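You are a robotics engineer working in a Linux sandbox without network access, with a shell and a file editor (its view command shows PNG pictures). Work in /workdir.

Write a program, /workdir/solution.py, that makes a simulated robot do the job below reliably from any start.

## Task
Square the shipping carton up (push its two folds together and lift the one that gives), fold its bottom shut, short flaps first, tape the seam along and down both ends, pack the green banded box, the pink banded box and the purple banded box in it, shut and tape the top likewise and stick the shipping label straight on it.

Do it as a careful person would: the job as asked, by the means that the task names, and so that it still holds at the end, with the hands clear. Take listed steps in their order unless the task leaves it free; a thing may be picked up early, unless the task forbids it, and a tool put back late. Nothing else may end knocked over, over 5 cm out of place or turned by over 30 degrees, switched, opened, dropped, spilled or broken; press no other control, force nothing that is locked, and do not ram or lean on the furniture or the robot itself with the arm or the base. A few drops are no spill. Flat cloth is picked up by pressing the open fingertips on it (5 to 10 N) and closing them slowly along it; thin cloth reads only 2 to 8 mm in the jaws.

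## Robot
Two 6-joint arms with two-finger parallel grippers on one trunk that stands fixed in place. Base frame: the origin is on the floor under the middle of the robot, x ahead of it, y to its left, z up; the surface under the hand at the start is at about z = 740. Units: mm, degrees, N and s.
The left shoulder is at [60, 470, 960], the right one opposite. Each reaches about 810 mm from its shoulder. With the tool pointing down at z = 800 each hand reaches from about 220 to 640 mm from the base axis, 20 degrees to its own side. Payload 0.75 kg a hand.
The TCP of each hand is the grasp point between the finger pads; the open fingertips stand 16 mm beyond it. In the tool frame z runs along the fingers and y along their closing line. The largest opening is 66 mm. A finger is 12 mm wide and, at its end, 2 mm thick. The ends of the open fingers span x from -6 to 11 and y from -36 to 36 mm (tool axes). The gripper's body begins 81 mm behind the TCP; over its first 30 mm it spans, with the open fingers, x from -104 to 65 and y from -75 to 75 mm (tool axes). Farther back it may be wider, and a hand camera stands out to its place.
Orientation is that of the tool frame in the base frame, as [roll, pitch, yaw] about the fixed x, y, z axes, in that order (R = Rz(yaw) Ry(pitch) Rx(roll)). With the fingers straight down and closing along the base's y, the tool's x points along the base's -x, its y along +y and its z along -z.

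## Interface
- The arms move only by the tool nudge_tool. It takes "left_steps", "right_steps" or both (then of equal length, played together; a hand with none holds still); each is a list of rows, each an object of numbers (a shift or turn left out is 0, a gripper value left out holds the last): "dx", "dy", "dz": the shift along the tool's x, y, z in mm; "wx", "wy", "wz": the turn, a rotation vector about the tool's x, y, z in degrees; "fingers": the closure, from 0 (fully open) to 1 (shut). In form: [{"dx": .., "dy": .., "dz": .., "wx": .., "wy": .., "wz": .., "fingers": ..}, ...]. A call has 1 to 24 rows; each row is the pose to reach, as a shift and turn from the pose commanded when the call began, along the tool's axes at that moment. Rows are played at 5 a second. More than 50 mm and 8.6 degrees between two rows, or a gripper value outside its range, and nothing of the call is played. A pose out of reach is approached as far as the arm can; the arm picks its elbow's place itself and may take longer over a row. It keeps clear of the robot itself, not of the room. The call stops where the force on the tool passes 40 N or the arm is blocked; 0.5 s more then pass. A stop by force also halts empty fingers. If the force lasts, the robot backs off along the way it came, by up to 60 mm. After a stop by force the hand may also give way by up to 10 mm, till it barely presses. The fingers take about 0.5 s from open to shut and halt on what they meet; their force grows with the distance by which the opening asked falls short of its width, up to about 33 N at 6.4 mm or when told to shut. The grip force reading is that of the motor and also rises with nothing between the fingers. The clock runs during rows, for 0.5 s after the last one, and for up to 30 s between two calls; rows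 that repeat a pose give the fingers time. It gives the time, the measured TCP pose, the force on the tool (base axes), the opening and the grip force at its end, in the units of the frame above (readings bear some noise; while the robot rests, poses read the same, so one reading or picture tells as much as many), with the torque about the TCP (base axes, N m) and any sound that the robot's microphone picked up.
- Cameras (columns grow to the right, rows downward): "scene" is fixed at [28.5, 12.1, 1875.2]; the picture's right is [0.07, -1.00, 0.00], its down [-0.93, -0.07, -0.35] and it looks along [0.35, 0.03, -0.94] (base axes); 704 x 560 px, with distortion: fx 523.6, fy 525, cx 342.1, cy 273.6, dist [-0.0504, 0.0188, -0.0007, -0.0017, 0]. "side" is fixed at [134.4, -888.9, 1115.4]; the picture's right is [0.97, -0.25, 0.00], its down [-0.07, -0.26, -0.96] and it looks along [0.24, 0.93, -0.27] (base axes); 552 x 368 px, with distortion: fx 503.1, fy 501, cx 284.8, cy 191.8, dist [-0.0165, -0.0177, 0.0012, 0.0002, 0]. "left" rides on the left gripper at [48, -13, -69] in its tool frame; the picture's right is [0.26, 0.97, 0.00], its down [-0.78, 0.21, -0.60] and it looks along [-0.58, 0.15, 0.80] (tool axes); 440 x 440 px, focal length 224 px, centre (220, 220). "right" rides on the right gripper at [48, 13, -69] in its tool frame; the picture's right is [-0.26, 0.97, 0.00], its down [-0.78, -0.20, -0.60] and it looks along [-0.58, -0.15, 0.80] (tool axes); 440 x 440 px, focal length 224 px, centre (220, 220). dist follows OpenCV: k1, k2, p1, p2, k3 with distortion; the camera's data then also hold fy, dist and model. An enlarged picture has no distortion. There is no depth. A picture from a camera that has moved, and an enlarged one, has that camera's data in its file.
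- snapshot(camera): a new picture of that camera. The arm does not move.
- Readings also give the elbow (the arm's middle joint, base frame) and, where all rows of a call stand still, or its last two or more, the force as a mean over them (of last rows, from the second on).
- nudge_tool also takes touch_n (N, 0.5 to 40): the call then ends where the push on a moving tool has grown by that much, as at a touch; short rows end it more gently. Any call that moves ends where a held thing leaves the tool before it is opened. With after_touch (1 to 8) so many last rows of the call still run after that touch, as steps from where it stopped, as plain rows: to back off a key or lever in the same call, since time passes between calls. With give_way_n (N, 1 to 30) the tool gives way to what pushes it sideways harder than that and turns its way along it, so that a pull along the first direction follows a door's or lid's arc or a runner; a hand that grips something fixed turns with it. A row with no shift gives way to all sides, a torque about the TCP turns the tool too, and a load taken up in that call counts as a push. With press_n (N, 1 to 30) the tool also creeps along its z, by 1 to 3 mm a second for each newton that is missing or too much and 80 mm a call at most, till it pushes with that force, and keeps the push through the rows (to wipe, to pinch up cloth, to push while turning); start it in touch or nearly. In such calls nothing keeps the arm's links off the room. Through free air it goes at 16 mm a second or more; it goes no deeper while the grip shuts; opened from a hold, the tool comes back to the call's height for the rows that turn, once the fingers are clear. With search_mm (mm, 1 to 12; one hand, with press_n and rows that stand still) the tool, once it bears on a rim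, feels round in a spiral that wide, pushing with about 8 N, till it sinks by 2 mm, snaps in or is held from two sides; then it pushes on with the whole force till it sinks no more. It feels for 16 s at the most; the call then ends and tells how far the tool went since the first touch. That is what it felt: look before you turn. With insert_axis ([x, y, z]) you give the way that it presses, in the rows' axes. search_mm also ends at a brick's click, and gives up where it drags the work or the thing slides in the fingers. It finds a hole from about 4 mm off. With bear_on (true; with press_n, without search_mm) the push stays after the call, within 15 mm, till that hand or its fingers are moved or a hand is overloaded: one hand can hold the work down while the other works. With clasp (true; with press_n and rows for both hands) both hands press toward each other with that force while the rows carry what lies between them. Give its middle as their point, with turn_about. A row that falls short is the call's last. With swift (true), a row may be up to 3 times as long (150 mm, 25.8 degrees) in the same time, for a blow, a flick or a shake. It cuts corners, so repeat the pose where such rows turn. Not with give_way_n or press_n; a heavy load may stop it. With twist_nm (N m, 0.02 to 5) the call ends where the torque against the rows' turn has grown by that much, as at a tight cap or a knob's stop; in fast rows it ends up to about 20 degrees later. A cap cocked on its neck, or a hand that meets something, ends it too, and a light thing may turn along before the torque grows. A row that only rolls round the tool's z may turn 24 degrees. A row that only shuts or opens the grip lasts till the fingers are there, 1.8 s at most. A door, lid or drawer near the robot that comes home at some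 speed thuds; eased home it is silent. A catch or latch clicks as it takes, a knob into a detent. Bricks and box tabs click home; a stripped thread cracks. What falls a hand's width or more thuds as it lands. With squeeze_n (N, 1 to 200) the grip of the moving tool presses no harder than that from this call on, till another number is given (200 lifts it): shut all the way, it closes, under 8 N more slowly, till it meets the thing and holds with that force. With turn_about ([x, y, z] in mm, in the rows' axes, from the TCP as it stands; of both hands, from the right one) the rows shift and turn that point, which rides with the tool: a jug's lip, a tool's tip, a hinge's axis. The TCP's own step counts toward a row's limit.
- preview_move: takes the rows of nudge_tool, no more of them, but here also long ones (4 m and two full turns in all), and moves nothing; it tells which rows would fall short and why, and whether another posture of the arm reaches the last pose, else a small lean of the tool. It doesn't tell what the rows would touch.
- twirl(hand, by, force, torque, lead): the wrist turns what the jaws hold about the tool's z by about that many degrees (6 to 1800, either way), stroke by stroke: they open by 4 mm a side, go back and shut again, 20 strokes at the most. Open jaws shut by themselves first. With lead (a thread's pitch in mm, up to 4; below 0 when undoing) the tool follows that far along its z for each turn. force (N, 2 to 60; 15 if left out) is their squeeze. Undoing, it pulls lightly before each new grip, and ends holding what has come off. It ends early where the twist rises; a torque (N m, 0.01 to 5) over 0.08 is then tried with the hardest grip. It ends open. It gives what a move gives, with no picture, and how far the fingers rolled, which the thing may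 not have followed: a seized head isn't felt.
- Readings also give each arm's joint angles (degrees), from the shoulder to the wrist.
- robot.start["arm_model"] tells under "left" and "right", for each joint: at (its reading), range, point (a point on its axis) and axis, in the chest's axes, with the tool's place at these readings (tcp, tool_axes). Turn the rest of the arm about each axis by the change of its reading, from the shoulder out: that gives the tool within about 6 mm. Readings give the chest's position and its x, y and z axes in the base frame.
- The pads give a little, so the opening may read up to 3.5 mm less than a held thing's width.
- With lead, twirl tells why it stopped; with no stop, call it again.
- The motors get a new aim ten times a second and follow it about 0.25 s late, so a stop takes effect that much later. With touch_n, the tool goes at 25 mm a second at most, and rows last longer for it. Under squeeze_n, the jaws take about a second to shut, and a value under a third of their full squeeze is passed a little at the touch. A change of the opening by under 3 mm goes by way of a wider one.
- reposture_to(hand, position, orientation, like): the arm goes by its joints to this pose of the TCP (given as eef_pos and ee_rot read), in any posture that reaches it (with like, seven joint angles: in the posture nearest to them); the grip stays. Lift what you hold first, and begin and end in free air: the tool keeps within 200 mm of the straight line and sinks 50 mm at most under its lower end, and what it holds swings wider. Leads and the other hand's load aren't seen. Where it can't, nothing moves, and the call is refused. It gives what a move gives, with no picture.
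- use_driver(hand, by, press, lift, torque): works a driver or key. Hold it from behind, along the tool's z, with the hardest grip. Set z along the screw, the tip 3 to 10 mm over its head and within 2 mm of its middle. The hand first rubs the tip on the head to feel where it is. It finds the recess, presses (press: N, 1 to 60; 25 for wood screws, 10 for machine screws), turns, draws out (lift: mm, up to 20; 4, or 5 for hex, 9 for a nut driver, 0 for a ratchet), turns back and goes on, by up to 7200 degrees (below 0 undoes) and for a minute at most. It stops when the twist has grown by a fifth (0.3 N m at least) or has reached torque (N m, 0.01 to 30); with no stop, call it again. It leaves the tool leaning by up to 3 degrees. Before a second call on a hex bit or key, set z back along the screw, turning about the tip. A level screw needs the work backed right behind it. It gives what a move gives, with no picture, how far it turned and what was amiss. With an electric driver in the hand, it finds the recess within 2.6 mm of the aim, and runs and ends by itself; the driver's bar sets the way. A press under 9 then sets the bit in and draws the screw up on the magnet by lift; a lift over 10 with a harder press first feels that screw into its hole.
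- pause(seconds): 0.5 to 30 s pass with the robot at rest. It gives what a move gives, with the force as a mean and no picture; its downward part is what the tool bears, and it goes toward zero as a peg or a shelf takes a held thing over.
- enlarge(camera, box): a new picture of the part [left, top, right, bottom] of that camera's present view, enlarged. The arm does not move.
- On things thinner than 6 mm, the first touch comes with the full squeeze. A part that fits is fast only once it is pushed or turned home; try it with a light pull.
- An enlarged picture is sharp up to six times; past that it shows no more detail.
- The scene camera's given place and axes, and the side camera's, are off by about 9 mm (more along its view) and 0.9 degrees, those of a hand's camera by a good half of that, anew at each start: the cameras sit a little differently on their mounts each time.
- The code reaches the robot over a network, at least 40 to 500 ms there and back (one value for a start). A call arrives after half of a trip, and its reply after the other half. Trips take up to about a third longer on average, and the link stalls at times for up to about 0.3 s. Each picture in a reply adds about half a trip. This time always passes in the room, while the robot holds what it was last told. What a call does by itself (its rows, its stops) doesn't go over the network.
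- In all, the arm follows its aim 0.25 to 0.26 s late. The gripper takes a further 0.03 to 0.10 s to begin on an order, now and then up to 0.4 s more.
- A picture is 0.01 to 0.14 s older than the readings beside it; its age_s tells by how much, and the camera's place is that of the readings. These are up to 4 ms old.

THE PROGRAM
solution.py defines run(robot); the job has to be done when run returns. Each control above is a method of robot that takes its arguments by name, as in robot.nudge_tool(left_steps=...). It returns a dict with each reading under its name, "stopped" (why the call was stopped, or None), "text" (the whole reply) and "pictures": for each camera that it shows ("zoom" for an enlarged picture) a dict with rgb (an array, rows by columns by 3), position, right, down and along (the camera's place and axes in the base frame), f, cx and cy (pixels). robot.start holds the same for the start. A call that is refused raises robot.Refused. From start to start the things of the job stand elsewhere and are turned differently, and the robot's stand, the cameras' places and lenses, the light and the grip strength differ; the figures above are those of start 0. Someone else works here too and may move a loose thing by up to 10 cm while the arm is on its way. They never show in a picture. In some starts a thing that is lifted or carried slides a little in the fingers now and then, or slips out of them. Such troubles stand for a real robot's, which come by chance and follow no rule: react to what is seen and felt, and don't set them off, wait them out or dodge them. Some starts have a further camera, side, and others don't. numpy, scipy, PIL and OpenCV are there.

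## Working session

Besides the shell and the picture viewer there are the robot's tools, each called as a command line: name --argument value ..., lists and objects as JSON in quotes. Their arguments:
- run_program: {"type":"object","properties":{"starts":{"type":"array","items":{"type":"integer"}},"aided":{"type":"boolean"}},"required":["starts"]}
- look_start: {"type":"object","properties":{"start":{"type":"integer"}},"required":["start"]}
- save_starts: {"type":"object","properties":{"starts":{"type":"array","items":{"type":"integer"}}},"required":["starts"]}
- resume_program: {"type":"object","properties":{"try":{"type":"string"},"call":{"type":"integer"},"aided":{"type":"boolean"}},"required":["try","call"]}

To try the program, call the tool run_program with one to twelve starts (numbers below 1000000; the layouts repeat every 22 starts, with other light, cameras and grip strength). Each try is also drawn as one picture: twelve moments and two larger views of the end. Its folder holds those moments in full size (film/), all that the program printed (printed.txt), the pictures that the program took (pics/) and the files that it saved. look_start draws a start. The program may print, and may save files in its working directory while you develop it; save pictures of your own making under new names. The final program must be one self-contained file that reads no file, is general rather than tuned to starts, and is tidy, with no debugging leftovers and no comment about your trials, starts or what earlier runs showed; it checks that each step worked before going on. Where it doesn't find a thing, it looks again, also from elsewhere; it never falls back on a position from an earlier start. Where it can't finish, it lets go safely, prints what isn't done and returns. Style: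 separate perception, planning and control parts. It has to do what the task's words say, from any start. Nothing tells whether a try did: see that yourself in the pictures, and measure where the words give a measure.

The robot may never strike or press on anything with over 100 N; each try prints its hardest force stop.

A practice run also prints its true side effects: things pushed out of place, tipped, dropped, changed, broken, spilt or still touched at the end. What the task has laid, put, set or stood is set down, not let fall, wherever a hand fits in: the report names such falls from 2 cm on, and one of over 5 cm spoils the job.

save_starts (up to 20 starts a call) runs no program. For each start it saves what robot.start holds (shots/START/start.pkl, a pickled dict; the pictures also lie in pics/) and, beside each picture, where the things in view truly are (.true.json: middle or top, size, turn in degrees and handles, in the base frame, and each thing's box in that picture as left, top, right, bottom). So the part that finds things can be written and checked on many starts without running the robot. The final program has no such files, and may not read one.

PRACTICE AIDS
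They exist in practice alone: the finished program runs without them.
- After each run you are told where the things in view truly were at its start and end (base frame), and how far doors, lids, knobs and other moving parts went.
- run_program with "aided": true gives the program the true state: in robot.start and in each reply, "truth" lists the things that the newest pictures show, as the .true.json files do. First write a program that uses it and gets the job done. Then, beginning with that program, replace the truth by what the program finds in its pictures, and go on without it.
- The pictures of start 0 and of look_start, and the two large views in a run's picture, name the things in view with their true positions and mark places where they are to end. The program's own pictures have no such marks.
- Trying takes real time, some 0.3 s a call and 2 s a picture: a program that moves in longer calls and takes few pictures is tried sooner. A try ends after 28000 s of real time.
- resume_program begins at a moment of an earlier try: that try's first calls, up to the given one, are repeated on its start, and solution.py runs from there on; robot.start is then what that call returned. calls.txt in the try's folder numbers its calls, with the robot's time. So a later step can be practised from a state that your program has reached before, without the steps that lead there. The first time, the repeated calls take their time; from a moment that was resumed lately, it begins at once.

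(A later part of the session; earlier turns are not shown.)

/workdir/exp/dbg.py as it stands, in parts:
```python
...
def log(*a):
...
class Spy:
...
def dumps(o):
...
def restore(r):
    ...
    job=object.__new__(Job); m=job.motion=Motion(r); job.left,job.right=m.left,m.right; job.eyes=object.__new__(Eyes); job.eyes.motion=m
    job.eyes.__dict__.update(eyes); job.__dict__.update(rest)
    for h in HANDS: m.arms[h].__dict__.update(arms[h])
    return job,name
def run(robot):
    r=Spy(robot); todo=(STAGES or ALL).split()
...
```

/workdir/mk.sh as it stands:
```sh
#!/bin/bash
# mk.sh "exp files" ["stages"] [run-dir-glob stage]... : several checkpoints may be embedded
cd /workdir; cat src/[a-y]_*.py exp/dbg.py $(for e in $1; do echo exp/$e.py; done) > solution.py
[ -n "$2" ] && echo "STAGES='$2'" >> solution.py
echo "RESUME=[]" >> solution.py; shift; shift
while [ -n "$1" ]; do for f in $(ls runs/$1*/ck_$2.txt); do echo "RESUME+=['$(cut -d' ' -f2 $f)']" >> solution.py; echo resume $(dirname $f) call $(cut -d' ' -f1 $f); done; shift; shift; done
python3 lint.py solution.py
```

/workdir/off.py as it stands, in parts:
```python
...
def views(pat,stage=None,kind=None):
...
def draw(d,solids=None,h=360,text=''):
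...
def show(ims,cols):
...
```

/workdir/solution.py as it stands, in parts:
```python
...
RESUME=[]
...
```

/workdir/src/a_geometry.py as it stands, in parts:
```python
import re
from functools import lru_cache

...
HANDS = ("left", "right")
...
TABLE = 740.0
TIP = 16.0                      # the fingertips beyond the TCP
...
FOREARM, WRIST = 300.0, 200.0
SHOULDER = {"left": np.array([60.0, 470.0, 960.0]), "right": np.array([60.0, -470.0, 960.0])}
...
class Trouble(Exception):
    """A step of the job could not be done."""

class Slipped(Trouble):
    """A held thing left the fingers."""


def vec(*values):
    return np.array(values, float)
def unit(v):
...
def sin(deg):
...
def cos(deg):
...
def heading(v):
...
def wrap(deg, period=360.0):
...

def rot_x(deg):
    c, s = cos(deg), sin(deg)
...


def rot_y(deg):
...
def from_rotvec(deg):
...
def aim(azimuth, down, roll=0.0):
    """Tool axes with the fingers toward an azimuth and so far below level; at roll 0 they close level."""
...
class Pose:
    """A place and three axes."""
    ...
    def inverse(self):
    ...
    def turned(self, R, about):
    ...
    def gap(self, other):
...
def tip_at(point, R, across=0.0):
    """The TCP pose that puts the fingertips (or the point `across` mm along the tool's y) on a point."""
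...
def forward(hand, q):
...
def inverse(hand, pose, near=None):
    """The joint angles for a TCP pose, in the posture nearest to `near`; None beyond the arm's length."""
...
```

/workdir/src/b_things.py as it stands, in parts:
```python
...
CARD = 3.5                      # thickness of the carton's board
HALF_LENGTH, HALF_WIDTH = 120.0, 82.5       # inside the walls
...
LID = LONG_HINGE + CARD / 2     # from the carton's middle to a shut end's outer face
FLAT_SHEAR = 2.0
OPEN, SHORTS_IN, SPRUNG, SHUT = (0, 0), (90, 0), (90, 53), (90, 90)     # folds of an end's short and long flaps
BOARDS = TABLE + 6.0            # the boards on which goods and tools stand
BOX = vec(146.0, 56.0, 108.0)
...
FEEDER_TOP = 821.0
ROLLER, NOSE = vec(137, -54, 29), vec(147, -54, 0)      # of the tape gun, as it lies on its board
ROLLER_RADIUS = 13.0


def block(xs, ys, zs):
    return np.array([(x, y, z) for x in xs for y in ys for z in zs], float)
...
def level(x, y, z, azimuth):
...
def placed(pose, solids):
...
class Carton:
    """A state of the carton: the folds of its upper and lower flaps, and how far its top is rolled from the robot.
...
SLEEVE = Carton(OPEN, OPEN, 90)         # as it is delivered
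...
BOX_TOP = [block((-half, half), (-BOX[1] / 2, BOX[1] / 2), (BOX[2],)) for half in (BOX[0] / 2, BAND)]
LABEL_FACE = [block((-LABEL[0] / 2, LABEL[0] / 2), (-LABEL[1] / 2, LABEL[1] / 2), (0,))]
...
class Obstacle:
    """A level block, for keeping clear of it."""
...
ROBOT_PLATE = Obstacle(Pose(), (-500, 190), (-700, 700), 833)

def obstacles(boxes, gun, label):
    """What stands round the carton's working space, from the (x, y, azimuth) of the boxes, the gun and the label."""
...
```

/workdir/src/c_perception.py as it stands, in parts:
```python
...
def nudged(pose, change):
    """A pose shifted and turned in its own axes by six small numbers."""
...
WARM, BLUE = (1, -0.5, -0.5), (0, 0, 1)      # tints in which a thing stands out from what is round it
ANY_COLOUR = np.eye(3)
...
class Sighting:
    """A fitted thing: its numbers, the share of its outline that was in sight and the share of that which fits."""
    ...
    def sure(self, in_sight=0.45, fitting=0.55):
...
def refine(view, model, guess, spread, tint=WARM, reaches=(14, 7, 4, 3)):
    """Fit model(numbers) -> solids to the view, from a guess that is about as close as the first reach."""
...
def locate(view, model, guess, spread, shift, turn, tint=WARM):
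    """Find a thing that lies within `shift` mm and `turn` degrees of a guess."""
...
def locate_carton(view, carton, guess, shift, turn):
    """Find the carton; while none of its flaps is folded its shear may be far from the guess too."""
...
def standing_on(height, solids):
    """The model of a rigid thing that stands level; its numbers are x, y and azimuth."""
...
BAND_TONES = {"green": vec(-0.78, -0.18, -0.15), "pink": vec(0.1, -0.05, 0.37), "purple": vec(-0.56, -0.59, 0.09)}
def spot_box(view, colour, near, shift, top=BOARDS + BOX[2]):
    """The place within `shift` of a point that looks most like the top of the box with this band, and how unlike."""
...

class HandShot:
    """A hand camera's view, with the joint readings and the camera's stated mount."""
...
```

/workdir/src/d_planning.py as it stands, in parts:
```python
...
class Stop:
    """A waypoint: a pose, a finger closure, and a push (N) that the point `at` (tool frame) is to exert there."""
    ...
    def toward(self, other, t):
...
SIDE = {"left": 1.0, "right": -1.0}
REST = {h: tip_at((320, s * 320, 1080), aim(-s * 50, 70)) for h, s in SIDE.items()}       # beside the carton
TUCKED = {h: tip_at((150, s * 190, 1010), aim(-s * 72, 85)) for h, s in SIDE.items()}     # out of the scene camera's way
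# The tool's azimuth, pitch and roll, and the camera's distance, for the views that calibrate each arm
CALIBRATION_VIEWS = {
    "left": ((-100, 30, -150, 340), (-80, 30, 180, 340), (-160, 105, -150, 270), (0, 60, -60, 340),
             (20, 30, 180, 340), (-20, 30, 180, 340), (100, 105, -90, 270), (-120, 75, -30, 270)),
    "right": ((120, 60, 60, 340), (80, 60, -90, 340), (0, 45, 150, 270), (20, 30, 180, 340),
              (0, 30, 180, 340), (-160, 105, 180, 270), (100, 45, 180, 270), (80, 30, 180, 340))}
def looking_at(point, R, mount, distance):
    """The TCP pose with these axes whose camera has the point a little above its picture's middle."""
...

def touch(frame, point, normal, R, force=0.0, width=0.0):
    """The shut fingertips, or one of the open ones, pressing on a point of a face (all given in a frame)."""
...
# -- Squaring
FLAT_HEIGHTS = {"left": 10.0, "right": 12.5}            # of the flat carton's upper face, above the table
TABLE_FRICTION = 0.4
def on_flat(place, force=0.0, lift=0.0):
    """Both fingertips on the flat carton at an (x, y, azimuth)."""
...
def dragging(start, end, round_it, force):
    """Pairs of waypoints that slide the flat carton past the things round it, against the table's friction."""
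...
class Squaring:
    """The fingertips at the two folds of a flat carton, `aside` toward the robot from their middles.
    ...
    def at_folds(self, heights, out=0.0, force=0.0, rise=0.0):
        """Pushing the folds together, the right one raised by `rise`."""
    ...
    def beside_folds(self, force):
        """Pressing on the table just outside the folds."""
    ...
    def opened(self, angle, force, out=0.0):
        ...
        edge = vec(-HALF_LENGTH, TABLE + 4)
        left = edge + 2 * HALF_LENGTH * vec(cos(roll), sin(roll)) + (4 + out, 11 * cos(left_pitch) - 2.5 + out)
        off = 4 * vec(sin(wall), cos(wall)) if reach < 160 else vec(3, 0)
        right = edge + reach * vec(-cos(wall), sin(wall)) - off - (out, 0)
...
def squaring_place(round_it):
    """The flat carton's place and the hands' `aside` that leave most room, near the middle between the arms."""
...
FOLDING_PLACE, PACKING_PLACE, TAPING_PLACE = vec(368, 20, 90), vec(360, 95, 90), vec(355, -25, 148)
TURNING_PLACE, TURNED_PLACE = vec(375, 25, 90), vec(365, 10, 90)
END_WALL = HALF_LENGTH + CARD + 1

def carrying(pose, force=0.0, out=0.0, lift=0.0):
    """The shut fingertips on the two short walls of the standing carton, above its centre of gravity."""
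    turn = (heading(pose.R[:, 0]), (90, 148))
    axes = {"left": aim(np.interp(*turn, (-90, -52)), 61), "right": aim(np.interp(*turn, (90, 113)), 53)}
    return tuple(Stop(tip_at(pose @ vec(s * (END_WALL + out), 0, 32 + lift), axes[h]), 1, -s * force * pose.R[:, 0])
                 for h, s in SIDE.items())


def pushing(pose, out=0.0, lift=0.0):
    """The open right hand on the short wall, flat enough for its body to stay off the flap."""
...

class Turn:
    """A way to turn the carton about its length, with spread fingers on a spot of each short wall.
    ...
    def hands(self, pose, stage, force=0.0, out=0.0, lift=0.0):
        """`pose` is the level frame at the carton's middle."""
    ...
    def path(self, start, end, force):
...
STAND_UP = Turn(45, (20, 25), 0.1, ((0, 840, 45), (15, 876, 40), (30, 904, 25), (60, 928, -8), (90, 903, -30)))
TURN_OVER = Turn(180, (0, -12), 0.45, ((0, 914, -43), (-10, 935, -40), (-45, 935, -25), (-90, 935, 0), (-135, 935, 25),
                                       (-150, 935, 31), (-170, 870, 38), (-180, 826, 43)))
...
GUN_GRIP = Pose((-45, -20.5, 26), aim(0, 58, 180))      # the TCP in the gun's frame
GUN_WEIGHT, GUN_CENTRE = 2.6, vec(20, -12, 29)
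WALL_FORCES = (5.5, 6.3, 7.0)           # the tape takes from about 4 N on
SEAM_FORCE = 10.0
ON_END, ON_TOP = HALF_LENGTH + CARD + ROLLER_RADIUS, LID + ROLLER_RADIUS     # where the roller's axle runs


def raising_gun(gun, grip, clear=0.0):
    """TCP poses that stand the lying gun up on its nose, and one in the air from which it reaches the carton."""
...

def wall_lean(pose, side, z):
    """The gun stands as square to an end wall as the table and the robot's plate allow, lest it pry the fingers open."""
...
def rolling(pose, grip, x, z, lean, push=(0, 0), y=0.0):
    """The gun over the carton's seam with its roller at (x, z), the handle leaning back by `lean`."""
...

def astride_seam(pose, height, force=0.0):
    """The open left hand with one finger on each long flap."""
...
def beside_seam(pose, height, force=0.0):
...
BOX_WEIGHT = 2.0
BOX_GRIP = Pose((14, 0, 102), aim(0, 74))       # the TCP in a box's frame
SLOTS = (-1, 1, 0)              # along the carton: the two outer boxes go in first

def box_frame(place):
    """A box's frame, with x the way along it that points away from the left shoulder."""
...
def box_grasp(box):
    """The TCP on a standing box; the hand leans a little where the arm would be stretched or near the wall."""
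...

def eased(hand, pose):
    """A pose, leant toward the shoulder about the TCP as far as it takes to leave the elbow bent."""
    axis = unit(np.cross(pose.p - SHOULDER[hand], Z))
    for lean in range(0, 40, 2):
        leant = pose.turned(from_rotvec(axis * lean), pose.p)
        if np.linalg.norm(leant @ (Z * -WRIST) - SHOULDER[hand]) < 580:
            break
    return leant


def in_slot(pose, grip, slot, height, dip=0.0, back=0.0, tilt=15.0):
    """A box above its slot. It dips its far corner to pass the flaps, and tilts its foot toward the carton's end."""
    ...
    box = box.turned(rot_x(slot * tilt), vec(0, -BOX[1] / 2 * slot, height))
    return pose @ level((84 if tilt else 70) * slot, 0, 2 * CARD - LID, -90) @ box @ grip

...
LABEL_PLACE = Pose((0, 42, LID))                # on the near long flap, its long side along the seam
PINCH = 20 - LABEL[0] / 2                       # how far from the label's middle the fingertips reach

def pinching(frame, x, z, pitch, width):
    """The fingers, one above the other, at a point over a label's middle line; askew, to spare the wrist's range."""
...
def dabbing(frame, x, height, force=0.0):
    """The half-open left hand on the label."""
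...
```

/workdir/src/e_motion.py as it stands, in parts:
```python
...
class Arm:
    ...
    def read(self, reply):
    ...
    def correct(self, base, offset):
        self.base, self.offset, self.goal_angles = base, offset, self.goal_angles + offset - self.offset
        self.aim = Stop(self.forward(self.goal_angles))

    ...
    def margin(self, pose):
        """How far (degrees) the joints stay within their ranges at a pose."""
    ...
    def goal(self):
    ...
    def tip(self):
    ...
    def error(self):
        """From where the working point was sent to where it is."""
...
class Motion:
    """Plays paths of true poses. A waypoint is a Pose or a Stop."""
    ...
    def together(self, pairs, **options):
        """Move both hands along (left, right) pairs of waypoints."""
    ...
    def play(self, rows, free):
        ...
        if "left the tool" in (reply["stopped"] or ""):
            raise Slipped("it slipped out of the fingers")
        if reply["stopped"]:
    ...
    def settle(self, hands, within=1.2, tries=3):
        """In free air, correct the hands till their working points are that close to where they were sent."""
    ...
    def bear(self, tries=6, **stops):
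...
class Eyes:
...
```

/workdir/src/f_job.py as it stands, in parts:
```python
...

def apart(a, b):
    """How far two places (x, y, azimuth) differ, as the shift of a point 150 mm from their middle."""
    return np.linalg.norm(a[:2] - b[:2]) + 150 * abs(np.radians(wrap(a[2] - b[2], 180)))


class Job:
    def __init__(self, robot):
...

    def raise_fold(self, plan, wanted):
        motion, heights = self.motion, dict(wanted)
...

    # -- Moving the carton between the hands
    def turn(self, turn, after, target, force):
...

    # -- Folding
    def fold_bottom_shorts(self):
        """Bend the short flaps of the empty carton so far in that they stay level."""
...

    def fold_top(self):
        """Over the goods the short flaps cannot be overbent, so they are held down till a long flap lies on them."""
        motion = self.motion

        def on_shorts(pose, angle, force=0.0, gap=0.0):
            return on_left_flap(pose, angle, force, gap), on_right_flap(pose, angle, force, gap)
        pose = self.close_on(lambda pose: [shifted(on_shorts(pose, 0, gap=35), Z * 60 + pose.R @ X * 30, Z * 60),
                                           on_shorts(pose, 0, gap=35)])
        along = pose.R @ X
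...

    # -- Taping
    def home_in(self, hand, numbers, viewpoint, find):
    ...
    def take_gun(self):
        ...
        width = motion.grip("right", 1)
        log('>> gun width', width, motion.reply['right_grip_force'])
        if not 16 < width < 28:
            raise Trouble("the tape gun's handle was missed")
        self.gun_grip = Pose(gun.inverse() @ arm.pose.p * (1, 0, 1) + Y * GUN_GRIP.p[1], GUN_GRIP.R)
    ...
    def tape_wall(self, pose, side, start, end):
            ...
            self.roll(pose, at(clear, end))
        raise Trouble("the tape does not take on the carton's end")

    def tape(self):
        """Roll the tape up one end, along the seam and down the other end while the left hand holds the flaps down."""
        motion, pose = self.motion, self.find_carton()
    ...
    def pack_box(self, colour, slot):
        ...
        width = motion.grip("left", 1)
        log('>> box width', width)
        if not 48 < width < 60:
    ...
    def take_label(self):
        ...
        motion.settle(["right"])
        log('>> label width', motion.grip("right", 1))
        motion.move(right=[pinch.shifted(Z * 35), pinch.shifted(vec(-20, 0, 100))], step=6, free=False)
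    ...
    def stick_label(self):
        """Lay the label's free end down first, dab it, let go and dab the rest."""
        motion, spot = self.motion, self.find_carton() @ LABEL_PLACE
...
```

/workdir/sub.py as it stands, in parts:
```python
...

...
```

```bash
cd /workdir && cat > tmp/a8.py <<'E'
exec(open('off.py').read())
D=[d for d in views('0[56][09]_start*','pack','hand')]
for d in D:
    v=d['view']; tool=Pose(*d['arms']['left'][3:5])
    if d['arms']['left'][2]>60:
        B=[t for k,t in d['T'].items() if 'banded' in k]; t=min(B,key=lambda t:np.linalg.norm(vec(*t['centre'])[:2]-tool.p[:2]))
        s=locate(v,box_model,(*t['centre'][:2],t['yaw']+90),(10,10,3),21,4,ANY_COLOUR)
        s2=locate(v,box_model,(*t['centre'][:2],t['yaw']),(10,10,3),21,4,ANY_COLOUR); s=max((s,s2),key=lambda s:s.fitting)
        m=lambda n:placed(level(n[0],n[1],BOARDS+n[3],n[2]),BOX_TOP)
        r=refine(v,m,(*s.numbers,0),(10,10,3,8),ANY_COLOUR,(5,3,2,1.5))
        print(d['name'],s.numbers[:2]-t['centre'][:2],'%.2f %.2f'%(s.in_sight,s.fitting),r.numbers[:2]-t['centre'][:2],'dz %.1f'%r.numbers[3],'%.2f'%r.fitting,end='  | ')
    else:
        def model(n):
            grip=Pose(BOX_GRIP.p+(n[0],n[3],n[1]),rot_x(n[4])@rot_y(n[2])@BOX_GRIP.R)
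            return placed(tool@grip.inverse(),BOX_TOP)
        best=max((refine(v,model,(0,0,p,0,0),(10,8,10,2,4),ANY_COLOUR,(8,5,3,1.5)) for p in (0,8,-8,16)),key=lambda s:round(s.fitting*20))
        print('held',best.numbers,'%.2f'%best.fitting)
E
python3 tmp/a8.py
```

```text
059_27#223 [-1.8 -2.9] 0.81 1.00 [-1.9 -2.8] dz 1.4 0.89  | held [-1.2  3.1  1.9 -0.1  0.2] 1.00
059_27#245 [-1.8 -2.8] 0.82 0.98 [-1.7 -2.9] dz 0.6 0.89  | held [-1.5  3.   2.1  0.  -0. ] 1.00
059_27#265 [-2.4 -0.3] 0.81 0.89 [-3.1  0.6] dz 1.0 0.90  | held [0.7 7.3 2.4 0.3 0.3] 0.97
059_30#233 [-4.7  7.2] 0.75 0.96 [-4.7  7.4] dz 1.8 0.88  | held [1.9 8.  2.7 0.4 0.3] 0.94
059_30#253 [-3.8  8.1] 0.78 0.97 [-3.8  8. ] dz 1.0 0.89  | held [-0.8  3.9  3.1  0.5  0.2] 1.00
059_30#271 [-1.7  7.6] 0.78 0.96 [-1.6  7.6] dz 0.4 0.89  | held [-0.3  5.1  0.7  0.4  0.3] 1.00
059_33#226 [-5.5  2.9] 0.83 0.88 [-5.3  3. ] dz -0.3 0.89  | held [ 3.2  1.  -0.6 -0.3 -0.3] 0.87
059_33#248 [-7.  -0.1] 0.81 0.84 [-7.7 -1. ] dz 1.2 0.88  | held [ 0.9 -1.1  2.1 -0.2 -0.1] 0.93
059_33#265 [-5.2  1.9] 0.82 0.89 [-5.1  1.7] dz 1.0 0.83  | held [ 2.7  0.9 -0.7 -0.2 -0.2] 0.94
059_42#236 [-1.8 -0.7] 0.81 0.89 [-2.  -0.5] dz 1.5 0.82  | held [-0.5  0.9 -0.4  0.2  0. ] 1.00
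059_42#257 [-1.6 -1.5] 0.81 0.92 [-1.5 -1.4] dz 1.4 0.87  | held [-1.1 -1.1 -0.2  0.4 -0.1] 1.00
059_42#273 [-0.8 -1.3] 0.81 0.89 [-0.9 -1.2] dz 1.4 0.89  | held [-0.6  0.6  0.2  0.2  0.6] 1.00
060_54#230 [-0.6  3.2] 0.80 0.98 [-0.9  3.2] dz 1.2 0.86  | held [-1.4 -0.2 -0.5 -0.2  0.3] 1.00
060_54#247 [-0.3  2. ] 0.79 0.93 [-0.3  2.3] dz 2.4 0.77  | held [2.2 7.1 6.6 0.1 0.2] 1.00
```

```bash
cd /workdir && PYTHONPATH=. python3 - <<'E'
from sub import sub, between
sub('c','if np.ptp(corners[:, 2]) > 0.1:                     # a flat','if np.linalg.matrix_rank(corners - corners[0], 0.1) > 2:        # a flat')
sub('c','''# How a band's logarithms''','''

def slid(grip, numbers):
    """A grip (the TCP in a thing's frame) after the thing has slid along x and z and turned between the pads."""
    return Pose(grip.p + numbers[:3], rot_x(numbers[4]) @ rot_y(numbers[3]) @ grip.R)


def locate_held_box(view, tool, grip):
    """Measure how the box sits in the fingers; the numbers are those of `slid`."""
    def model(numbers):
        return placed(tool @ slid(grip, numbers).inverse(), BOX_TOP)
    guesses = ((0, 0, 0, 0, 0), (0, 0, 6, 6, 0), (0, 0, 6, -6, 0), (0, 0, 10, 14, 0))
    fits = [refine(view, model, guess, (4, 2, 8, 10, 4), ANY_COLOUR, (6, 4, 2, 1.5)) for guess in guesses]
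    return max(fits, key=lambda seen: round(seen.fitting * 12))


# How a band's logarithms''')
E
cat > tmp/a8.py <<'E'
exec(open('off.py').read())
D=[d for d in views('0[56][09]_start*','pack','hand') if d['arms']['left'][2]<60]; ims=[]
for d in D:
    v=d['view']; tool=Pose(*d['arms']['left'][3:5]); t=time.time(); s=locate_held_box(v,tool,BOX_GRIP)
    print(d['name'],s.numbers,'%.2f %.2f %.1fs'%(s.in_sight,s.fitting,time.time()-t))
    d['pic']['rgb']=(255*(d['pic']['rgb']/255.)**.5).astype(np.uint8); ims.append(draw(d,placed(tool@slid(BOX_GRIP,s.numbers).inverse(),BOX_TOP),400)[:300])
show([ims[k] for k in (3,6,8,13)],4)
E
python3 tmp/a8.py
```

```text
059_27#235 [-0.4 -0.1  2.9  2.   0.1] 0.47 1.00 0.3s
059_27#255 [-0.6  0.   2.8  2.2  0. ] 0.46 0.87 0.3s
059_27#275 [ 1.2 -0.1  7.9  3.1  0. ] 0.47 0.98 0.3s
059_30#243 [2.4 0.4 8.2 3.  0.2] 0.48 1.00 0.3s
059_30#261 [0.8 0.6 3.7 3.5 0.3] 0.48 0.92 0.3s
059_30#280 [1.3 0.5 5.  1.2 0.4] 0.48 1.00 0.3s
059_33#238 [-0.9 -0.2  1.9 -1.7 -0.2] 0.45 0.89 0.3s
059_33#255 [-0.8 -0.2 -1.1  1.3  0.2] 0.45 0.85 0.3s
059_33#275 [-1.7 -0.1 -0.2 -0.8  0.1] 0.46 0.83 0.3s
059_42#247 [ 0.3  0.3  1.  -0.   0.1] 0.45 1.00 0.3s
059_42#263 [-0.8  0.4 -1.2 -0.2  0.1] 0.43 0.95 0.3s
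059_42#281 [-0.2  0.2  0.6  0.3  0.7] 0.45 1.00 0.3s
060_54#237 [ 0.4 -0.  -0.2  0.1  0.3] 0.45 1.00 0.3s
060_54#256 [1.9 0.1 7.4 6.7 0.1] 0.50 1.00 0.3s
```

View /workdir/tmp/v.png

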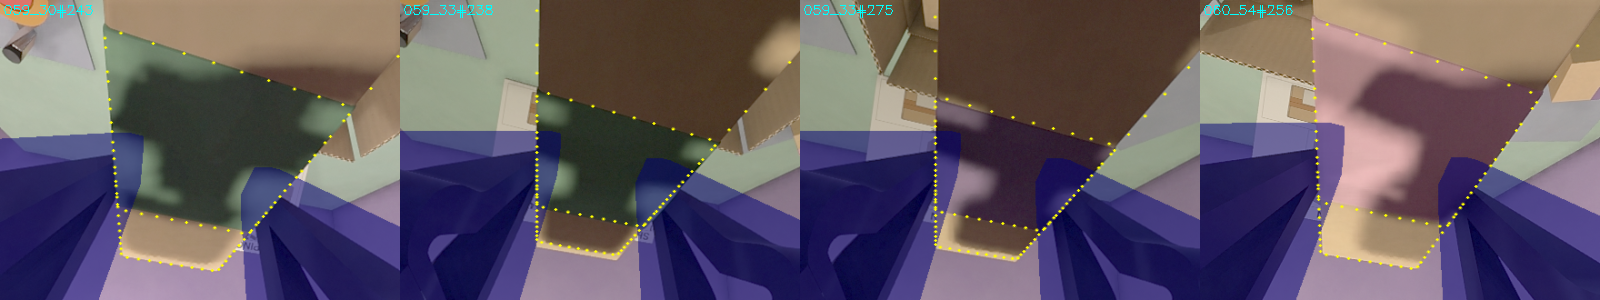

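```bash
cd /workdir && cp -r src old/src_061 && PYTHONPATH=. python3 - <<'E'
from sub import sub, between
# ---- geometry
sub('a','from functools import lru_cache','from functools import lru_cache, partial')
sub('a','''class Slipped(Trouble):
    """A held thing left the fingers."""


''','')
sub('a','''def rot_x(deg):''','''def apart(a, b):
    """How far two places (x, y, azimuth) differ, as the shift of a point 150 mm from their middle."""
    return np.linalg.norm(a[:2] - b[:2]) + 150 * abs(np.radians(wrap(a[2] - b[2], 180)))


def rot_x(deg):''')
sub('e','raise Slipped("it slipped out of the fingers")','raise Trouble("it slipped out of the fingers")')
sub('e','self.aim = Stop(self.forward(self.goal_angles))','self.aim = Stop(self.forward(self.goal_angles), self.aim.fingers, self.aim.push, self.aim.at)')
# ---- things
between('b','def obstacles(',None,'''def obstacles(things):
    """What stands round the carton's working space, from the (x, y, azimuth) of the boxes, the gun and the label."""
    frames = {name: level(x, y, 0, azimuth) for name, (x, y, azimuth) in things.items()}
    gun, label, boxes = frames.pop("gun"), frames.pop("label"), frames.values()
    return ([Obstacle(box, (-73, 73), (-28, 28), BOARDS + BOX[2]) for box in boxes]
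            + [Obstacle(box, (-95, 95), (-50, 50), BOARDS) for box in boxes]
            + [Obstacle(gun @ level(33, 6.5, 0, turn), (-54, 54), (-22, 22), 804) for turn in (0, 45, 90, 135)]
            + [Obstacle(gun, (-156, -27), (-32, -9), 792), Obstacle(label, (-160, 190), (-75, 209), BOARDS),
               ROBOT_PLATE])
''')
# ---- perception
sub('c','''class HandShot:''','''def locate_thing(view, name, guess, shift, turn):
    """Find the gun, the label or the box with a band of this colour within `shift` mm and `turn` degrees of a guess."""
    if name not in BAND_TONES:
        model, tint = (gun_model, WARM) if name == "gun" else (label_model, BLUE)
        return locate(view, model, guess, (20, 20, 5), shift, turn, tint)
    if shift < BOX[1]:
        return locate(view, box_model, guess, (10, 10, 3), shift / 2, turn / 3, ANY_COLOUR)
    guess, unlike = spot_box(view, name, guess, shift)
    log('>>     unlike %s %.2f' % (name, unlike))
    return refine(view, box_model, guess, (10, 10, 5), ANY_COLOUR, (6, 4, 3)) if unlike < 0.25 else Sighting(guess, 0, 0)


class HandShot:''')
# ---- planning
sub('d','FLAT_HEIGHTS = {"left": 10.0, "right": 12.5}  ','FLAT_HEIGHTS = {"left": 10.4, "right": 13.4}  ')
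sub('d','''        left = edge + 2 * HALF_LENGTH * vec(cos(roll), sin(roll)) + (4 + out, 11 * cos(left_pitch) - 2.5 + out)
''','''        above = 11 * cos(left_pitch) + np.interp(angle, (40, 62), (-2, 1.5))
        left = edge + 2 * HALF_LENGTH * vec(cos(roll), sin(roll)) + (4 + out, above + out)
''')
between('d','def carrying(','class Turn:','''def carrying(pose, force=0.0, out=0.0, lift=0.0):
    """The shut fingertips on the short walls of the standing carton, so high that the hands pass over open flaps."""
    turn = (heading(pose.R[:, 0]), (90, 148))
    axes = {"left": aim(np.interp(*turn, (-90, -52)), 58), "right": aim(np.interp(*turn, (90, 113)), 53)}
    return tuple(Stop(eased(h, tip_at(pose @ vec(s * (END_WALL + out), 0, 42 + lift), axes[h])), 1, -s * force * pose.R[:, 0])
                 for h, s in SIDE.items())


''')
between('d','def eased(','def in_slot(','')
sub('d','''def touch(frame,''','''def eased(hand, pose):
    """A pose, leant toward the shoulder about the fingertips as far as it takes to leave the elbow bent."""
    axis = unit(np.cross(pose.p - SHOULDER[hand], Z))
    for lean in range(0, 40, 2):
        leant = pose.turned(from_rotvec(axis * lean), pose @ (Z * TIP))
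        if np.linalg.norm(leant @ (Z * -WRIST) - SHOULDER[hand]) < 575:
            break
    return leant


def touch(frame,''')
sub('d','''# The tool's azimuth, pitch and roll, and''','''# Where each thing is looked for first: the middle of a stretch of table, and how far the stretch reaches
STRETCHES = {"green": (vec(490, 440, 0), 220), "pink": (vec(490, 440, 0), 220), "purple": (vec(490, 440, 0), 220),
             "gun": (vec(440, -270, 8), 175), "label": (vec(440, -410, 0), 175)}
# The tool's azimuth, pitch and roll, and''')
between('d','WALL_FORCES =','ON_END, ON_TOP','')
between('d','def wall_lean(','def astride_seam(','''def rolling(pose, grip, x, z, lean, y=0.0):
    """The gun over the carton's seam with its roller at (x, z), the handle leaning back by `lean`."""
    forward_axis = -(sin(lean) * X + cos(lean) * Z)
    R = np.c_[forward_axis, np.cross(Y, forward_axis), Y]
    return Stop(pose @ Pose(vec(x, y, z) - R @ ROLLER, R) @ grip, at=grip.inverse() @ ROLLER)


class Face:
    """The tape's track on the first end wall (side -1), the lid (0) or the last end wall (1).

    The gun stands as square to it as the table and the robot's plate allow, lest it pry the fingers open.
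    """

    def __init__(self, pose, grip, side):
        self.pose, self.grip, self.side = pose, grip, side
        self.normal = pose.R @ (X * side if side else Z)
        self.forces = (5.5, 6.3, 7.0) if side else (10.0, 12.0, 14.0)       # the tape takes from about 4 N on

    def roller(self, along, out=0.0, force=0.0):
        """The roller at a height on a wall or at a length on the lid, `out` from where the face should be."""
        if self.side:
            lean = -62.0 if self.side < 0 else np.interp(self.pose.p[2] + along, (815, 865), (68, 81))
            stop = rolling(self.pose, self.grip, self.side * ON_END, along, lean)
        else:
            stop = rolling(self.pose, self.grip, along, ON_TOP, np.interp(along, (-55, 112), (-3, 18)))
        return Stop(stop.pose.shifted(self.normal * out), None, -self.normal * force, stop.at)


''')
sub('d','BOX_GRIP = Pose((14, 0, 102), aim(0, 74))','BOX_GRIP = Pose((14, 0, 100), aim(0, 74))')
sub('d','''SLOTS = (-1, 1, 0)              # along the carton: the two outer boxes go in first''','''SLOTS = {"green": -1, "pink": 1, "purple": 0}   # along the carton: the two outer boxes go in first''')
sub('d','''def in_slot(''','''def over_box(place, height):
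    return eased("left", box_grasp(box_frame(place)).shifted(Z * height))


def in_slot(''')
E
cat > tmp/head.py <<'E'


# ---------------------------------------------------------------------------
# Control: the steps of the job
# ---------------------------------------------------------------------------
def named(pair):
    return dict(zip(HANDS, pair))


def shifted(pair, left, right):
    return pair[0].shifted(left), pair[1].shifted(right)


class Job:
    """What is known of the table, and the steps. Each step begins by looking, so that it can be tried again."""

    def __init__(self, robot):
        self.motion = Motion(robot)
        self.eyes = Eyes(self.motion)
        self.left, self.right = self.motion.left, self.motion.right
        self.carton, self.place = SLEEVE, None              # the carton's state, and its (x, y, azimuth, shear)
        self.things = {}                                    # the (x, y, azimuth) of what has yet to be handled
        self.squaring_spot, self.aside = None, 0.0
        self.gun_grip, self.face = None, None               # while the gun is held, and while it is at the carton
        self.held_box = None                                # its colour and the grip on it

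    def steps(self):
        return [("gauging the arms", self.calibrate),
                ("finding the boxes, the tape gun and the label", self.take_stock),
                ("squaring the carton up", self.square),
                ("standing it on end", self.stand),
                ("folding the bottom shut", self.fold_bottom),
                ("taping the bottom", self.seal),
                ("turning the carton over", self.turn_over),
                *[("packing the %s banded box" % colour, partial(self.pack, colour)) for colour in SLOTS],
                ("folding the top shut", self.fold_top),
                ("taping the top", self.seal),
                ("sticking the label on", self.label)]

    def persist(self, step, tries=4):
        """Try a step till it works, letting go after each setback; gives the last setback if it never does."""
        for _ in range(tries):
            try:
                return step()
            except (Trouble, self.motion.robot.Refused) as trouble:
                setback = str(trouble)
                log('>> SETBACK', setback)
            self.let_go()
        return setback

    def let_go(self):
        """Put back what is held and take the hands out of the way, as far as each of these can be done."""
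        for move in (self.leave_seam, self.put_gun_back, self.put_box_back, self.back_off, self.rest):
            try:
                move()
            except (Trouble, self.motion.robot.Refused) as trouble:
                print("While letting go:", trouble)

    def back_off(self):
        ways = {}
        for hand, arm in self.motion.arms.items():
            arm.load = 0.0
            back = arm.pose.shifted(arm.pose.R @ Z * -25 * (arm.tip[2] > 840))
            ways[hand] = [arm.pose, back, eased(hand, back.shifted(Z * np.clip(1070 - arm.tip[2], 0, 200)))]
        self.gun_grip = self.face = self.held_box = None
        self.motion.move(**ways, step=15, free=False)

    def rest(self):
        self.motion.travel(**REST)

    # -- Looking
    def calibrate(self):
        """Look at the flat carton from many sides to learn how the arms and cameras differ from their stated build."""
        motion, eyes = self.motion, self.eyes
        motion.travel(0, **REST)
        seen = locate(eyes.scene((400, 40, TABLE), 420), flat_carton, (410, 40, 90), (30, 30, 5), 190, 60)
        if not seen.sure(0.3):
            motion.travel(**TUCKED)
            seen = locate(eyes.scene((400, 40, TABLE), 520), flat_carton, (410, 40, 90), (30, 30, 5), 280, 88)
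            self.rest()
        if not seen.sure(0.3):
            raise Trouble("the flat carton is not to be seen")
        middle, shots = vec(*seen.numbers[:2], TABLE + 30), []
        for hand in HANDS:
            for *angles, distance in CALIBRATION_VIEWS[hand]:
                pose = looking_at(middle, aim(*angles), eyes.mounts[hand], distance)
                if motion.arms[hand].margin(pose) > 5:
                    motion.travel(**{hand: pose})
                    shots.append(HandShot(hand, eyes.hand(hand), motion.arms[hand].angles, eyes.mounts[hand]))
            motion.travel(**{hand: REST[hand]})
        scene = eyes.scene(middle, 280)
        again = locate(scene, flat_carton, seen.numbers, (30, 30, 5), 126, 32)
        if apart(again.numbers, seen.numbers) > 8:
            raise Trouble("the carton moved while it was looked at")
        flat, scene_error, errors, fitting = calibrate(scene, shots, again.numbers)
        log('>> cal', flat, '%.2f'%fitting, len(shots))
        if fitting < 0.75:
            raise Trouble("the cameras do not agree")
        self.place, eyes.scene_error = np.r_[flat, FLAT_SHEAR], scene_error
        for hand, (base, offset, mount) in errors.items():
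            motion.arms[hand].correct(base, offset)
            eyes.mounts[hand] = nudged(eyes.mounts[hand], mount)

    def take_stock(self):
        self.survey(STRETCHES)
        self.squaring_spot, self.aside = squaring_place(obstacles(self.things))
        log('>> target', self.squaring_spot)

    def survey(self, names):
        """Find these things with the scene camera, or else with the nearer hand's camera from above."""
        def spot(name, view):
            seen = locate_thing(view, name, *STRETCHES[name], 48)
            log('>>     spot', name, seen.numbers, '%.2f %.2f' % (seen.in_sight, seen.fitting))
            if seen.sure():
                self.things[name] = seen.numbers
            return seen.sure()

        def middle(name):
            return vec(*STRETCHES[name][0][:2], 800)
        self.motion.travel(0, **TUCKED)
        views = {side: self.eyes.scene((470, side * 390, 790), 320) for side in {np.sign(middle(name)[1]) for name in names}}
        missing = [name for name in names if not spot(name, views[np.sign(middle(name)[1])])]
        self.rest()
        for name in missing:
            hand = "left" if name in SLOTS else "right"
            for azimuth in (-30, 0, -60):
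                self.motion.travel(**{hand: looking_at(middle(name), aim(SIDE[hand] * azimuth, 50), self.eyes.mounts[hand], 330)})
                if spot(name, self.eyes.hand(hand)):
                    break
            else:
                raise Trouble("the %s is not to be seen" % TITLES[name])
            self.rest()

    def home_in(self, hand, name, viewpoint):
        """Measure a thing's place with a hand's camera, and follow it if it is not where it was seen before."""
        for _ in range(4):
            before = self.things[name]
            self.motion.travel(**{hand: viewpoint(before)})
            seen = locate_thing(self.eyes.hand(hand), name, before, 42, 12)
            log('>>     homed', before, seen.numbers, '%.2f %.2f' % (seen.in_sight, seen.fitting))
            if seen.sure(0.3, 0.6):
                self.things[name] = seen.numbers
                if apart(seen.numbers, before) < 20:
                    return seen.numbers
            else:
                self.rest()
                self.survey([name])
        raise Trouble("the %s is not to be made out" % TITLES[name])

    def sight_carton(self, shift, turn, view=None):
        view = view or self.eyes.scene(self.carton.pose(self.place).p, 260 + shift)
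        seen = locate_carton(view, self.carton, self.place, shift, turn)
        log('>>     seen', seen.numbers, '%.2f %.2f' % (seen.in_sight, seen.fitting))
        return seen

    def find_carton(self):
        """Measure the carton's place, near where it was left or farther off, else from a hand; gives its frame."""
        def sightings():
            yield self.sight_carton(21, 8)
            yield self.sight_carton(126, 32)
            for hand, arm in self.motion.arms.items():
                if not arm.load and arm.goal.gap(REST[hand])[0] < 10:
                    yield self.sight_carton(126, 32, self.eyes.hand(hand))
        for seen in sightings():
            if seen.sure(0.3):
                self.place = seen.numbers
                return self.carton.pose(self.place)
        raise Trouble("the carton is not to be seen as it should be")

    def check_carton(self):
        """With the hands near it, make sure that the carton has not moved, unless they hide it; gives its frame."""
        seen = self.sight_carton(21, 4)
        if seen.in_sight > 0.3:
            if seen.fitting < 0.45 or apart(seen.numbers, self.place) > 18:
                raise Trouble("the carton has moved")
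            if seen.sure(0.5, 0.7):
                self.place = seen.numbers
        return self.carton.pose(self.place)

    def close_on(self, approach):
        """Take both hands along approach(frame of the carton), a list of pairs; gives the frame."""
        self.motion.travel(**named(approach(self.carton.pose(self.place))[0]))
        pose = self.check_carton()
        self.motion.together(approach(pose)[1:])
        self.motion.settle(HANDS, 2)
        return pose

    # -- Moving the carton
    def bring(self, target, within=22):
        """Find the carton and, if it is not there, take it to an (x, y, azimuth); gives its frame."""
        for _ in range(3):
            pose = self.find_carton()
            if apart(self.place, target) < within:
                return pose
            (self.drag if self.carton is SLEEVE else self.carry)(target)
        pose = self.find_carton()
        if apart(self.place, target) > 2 * within:
            raise Trouble("the carton cannot be brought into place")
        return pose

    def drag(self, target):
        """Slide the flat carton. The touch on it shows the fingertips' true height, which pictures tell least well."""
        motion = self.motion
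        self.close_on(lambda _: [on_flat(self.place, lift=130), on_flat(self.place, lift=12)])
        for hand, shift in motion.bear(**named(on_flat(self.place, 7))).items():
            arm = motion.arms[hand]
            log('>> met', hand, shift[2])
            arm.correct(arm.base.shifted(-shift), arm.offset)
            self.eyes.mounts[hand] = self.eyes.mounts[hand].shifted(shift @ arm.pose.R)
        motion.together(dragging(self.place, target, obstacles(self.things), 6), step=10, free=False)
        self.place = np.r_[target, FLAT_SHEAR]
        motion.together([on_flat(target, 6), on_flat(target, lift=8)], step=4, free=False)
        motion.together([on_flat(target, lift=130)])

    def carry(self, target):
        """Take the standing carton between the fingertips to an (x, y, azimuth); with goods in, it is only eased along."""
        motion = self.motion
        force, lift = (6, 10) if all(colour in self.things for colour in SLOTS) else (9, 4)
        pose = self.close_on(lambda pose: [carrying(pose, out=38, lift=55), carrying(pose, out=22)])
        self.place = np.r_[target, self.place[3]]
        end = self.carton.pose(self.place)
        motion.together([carrying(pose), carrying(pose, force)], step=5, free=False)
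        motion.together([carrying(pose.toward(end, t), force, lift=lift) for t in np.linspace(0, 1, 5)],
                        step=10, turn=4, free=False)
        lags = np.zeros((2, 3))
        for _ in range(3):                                  # the soft arms trail where the carton rubs on the table
            errors = ([arm.error for arm in motion.arms.values()] + lags) @ np.outer(end.R[:, 1], end.R[:, 1])
            if np.abs(errors).max() < 4:
                break
            lags -= errors
            motion.together([shifted(carrying(end, force, lift=lift), *lags)], step=4, free=False)
        motion.together([shifted(carrying(end, force, lift=-3), *lags), carrying(end, lift=-3)], step=4, free=False)
        motion.together([carrying(end, out=25)], step=8, free=False)
        motion.together([carrying(end, out=38, lift=55)])
        self.rest()

    def turn(self, turn, after, target, force):
        """Turn the carton between the hands into another state and set it down at an (x, y, azimuth)."""
        motion = self.motion
        pose = self.close_on(lambda pose: [turn.hands(pose, 0, out=45, lift=110), turn.hands(pose, 0, out=22)])
        self.carton, self.place = after, np.r_[target, 180 - self.place[3]]
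        end = after.pose(self.place)
        motion.together([turn.hands(pose, 0), turn.hands(pose, 0, force)], step=5, free=False)
        motion.together(turn.path(pose, end, force), step=10, turn=5, free=False)
        motion.together([turn.hands(end, -1, force, lift=-3), turn.hands(end, -1, lift=-3)], step=4, free=False)
        motion.together([turn.hands(end, -1, out=25)], step=8, free=False)
        motion.together([turn.hands(end, -1, out=45, lift=130)])
        self.rest()

    def stand(self):
        if self.carton is SLEEVE:
            self.find_carton()
            self.turn(STAND_UP, Carton(OPEN, OPEN), FOLDING_PLACE, 7)
        self.find_carton()

    def turn_over(self):
        if self.carton.upper == SHUT:
            self.bring(TURNING_PLACE)
            self.turn(TURN_OVER, Carton(OPEN, SHUT), TURNED_PLACE, 8)
        self.find_carton()

    # -- Squaring
    def open_sleeve(self):
        """Push the folds together and raise the right one till the walls part."""
        motion, heights, bias = self.motion, Squaring.HEIGHTS, 0.0
        self.find_carton()
        self.drag(self.squaring_spot)
        for _ in range(5):
            self.bring(self.squaring_spot, 13)
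            self.close_on(lambda _: [Squaring(self.place, self.aside).at_folds({h: TABLE + z for h in HANDS}, 9)
                                     for z in (140, 25)])
            plan = Squaring(self.place, self.aside)
            met = motion.bear(**named(plan.beside_folds(8)))
            log('>> table', *met.values())
            table = {h: met[h][2] - (BOARDS - TABLE) * (met[h][2] > 3) for h in HANDS}
            wanted = {h: heights[h] + table[h] + bias * (h == "right") for h in HANDS}
            outcome = self.raise_fold(plan, wanted)
            if outcome == "open":
                return plan
            bias += -1.2 if outcome == "slipped" else 1.2
            motion.together([plan.at_folds(wanted, 0, 1, 12 * (outcome == "slipped"))], step=6, free=False)
            motion.together([plan.at_folds({h: TABLE + z for h in HANDS}, 9) for z in (25, 140)], step=10, free=False)
        raise Trouble("the carton does not open")

E
python3 - <<'E'
s=open('/workdir/src/f_job.py').read()
def part(a,b): i=s.index(a); return s[i:s.index(b,i)]
mid=part('    def raise_fold','    # -- Moving the carton between')
fold=part('    # -- Folding','    # -- Taping')
open('/workdir/tmp/mid.py','w').write(mid+fold)
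E
cat > tmp/tail.py <<'E'
    # -- Taping
    def seal(self):
        """Tape the upper end's seam, and put the gun back."""
        self.bring(TAPING_PLACE)
        self.take_gun()
        self.tape()
        self.leave_seam()
        self.put_gun_back()
        self.rest()

    def take_gun(self):
        motion, arm = self.motion, self.right
        for height in (170, 80):
            gun = gun_frame(self.home_in("right", "gun",
                                         lambda place: Stop((gun_frame(place) @ GUN_GRIP).shifted(Z * height), 0.3)))
        motion.move(right=(gun @ GUN_GRIP).shifted(Z * 50))
        motion.settle(["right"])
        motion.move(right=gun @ GUN_GRIP, step=10)
        width = motion.grip("right", 1)
        log('>> gun width', width, motion.reply['right_grip_force'])
        if not 16 < width < 28:
            motion.grip("right", 0.2)
            raise Trouble("the tape gun's handle was missed")
        self.gun_grip = Pose(gun.inverse() @ arm.pose.p * (1, 0, 1) + Y * GUN_GRIP.p[1], GUN_GRIP.R)
        gun = arm.pose @ self.gun_grip.inverse()
        pivot, air = raising_gun(gun_frame((*gun.p[:2], heading(gun.R[:, 0]))), self.gun_grip)
        arm.load, arm.load_at = 2.0, np.zeros(3)
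        motion.move(right=pivot, step=12, turn=4, free=False)
        arm.load, arm.load_at = GUN_WEIGHT, self.gun_grip.inverse() @ GUN_CENTRE
        motion.move(right=air, step=15, turn=5)

    def put_gun_back(self):
        motion, arm = self.motion, self.right
        if self.gun_grip is None or arm.width < 12:
            return
        pivot, air = raising_gun(gun_frame(self.things["gun"]), self.gun_grip, 4)
        motion.move(right=[air, pivot[-1].shifted(Z * 8)], step=15, turn=5)
        motion.settle(["right"], 3)
        arm.load, arm.load_at = 2.0, np.zeros(3)
        motion.move(right=pivot[::-1], step=12, turn=4, free=False)
        arm.load, self.gun_grip = 0.0, None
        motion.move(right=[pivot[0].shifted(Z * -2)] * 2, free=False)
        motion.grip("right", 0.2)
        back = pivot[0].shifted(pivot[0].R @ Z * -30 + Z * 15)
        motion.move(right=back, step=12)
        motion.move(right=back.shifted(Z * 110))

    def roll(self, *stops, step=5):
        self.motion.move(right=list(stops), step=step, turn=4, free=False)
        if self.right.width < 12:
            raise Trouble("the tape gun slipped out of the fingers")

    def lay_tape(self, face, start, end, out=None):
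        """Roll along a face, again and harder till the tape is heard to take; gives how far out the face was met.

        `out` is given where the roller is on the face already.
        """
        motion, first, self.face = self.motion, len(self.motion.sounds), face
        for again, force in enumerate(face.forces):
            if out is None:
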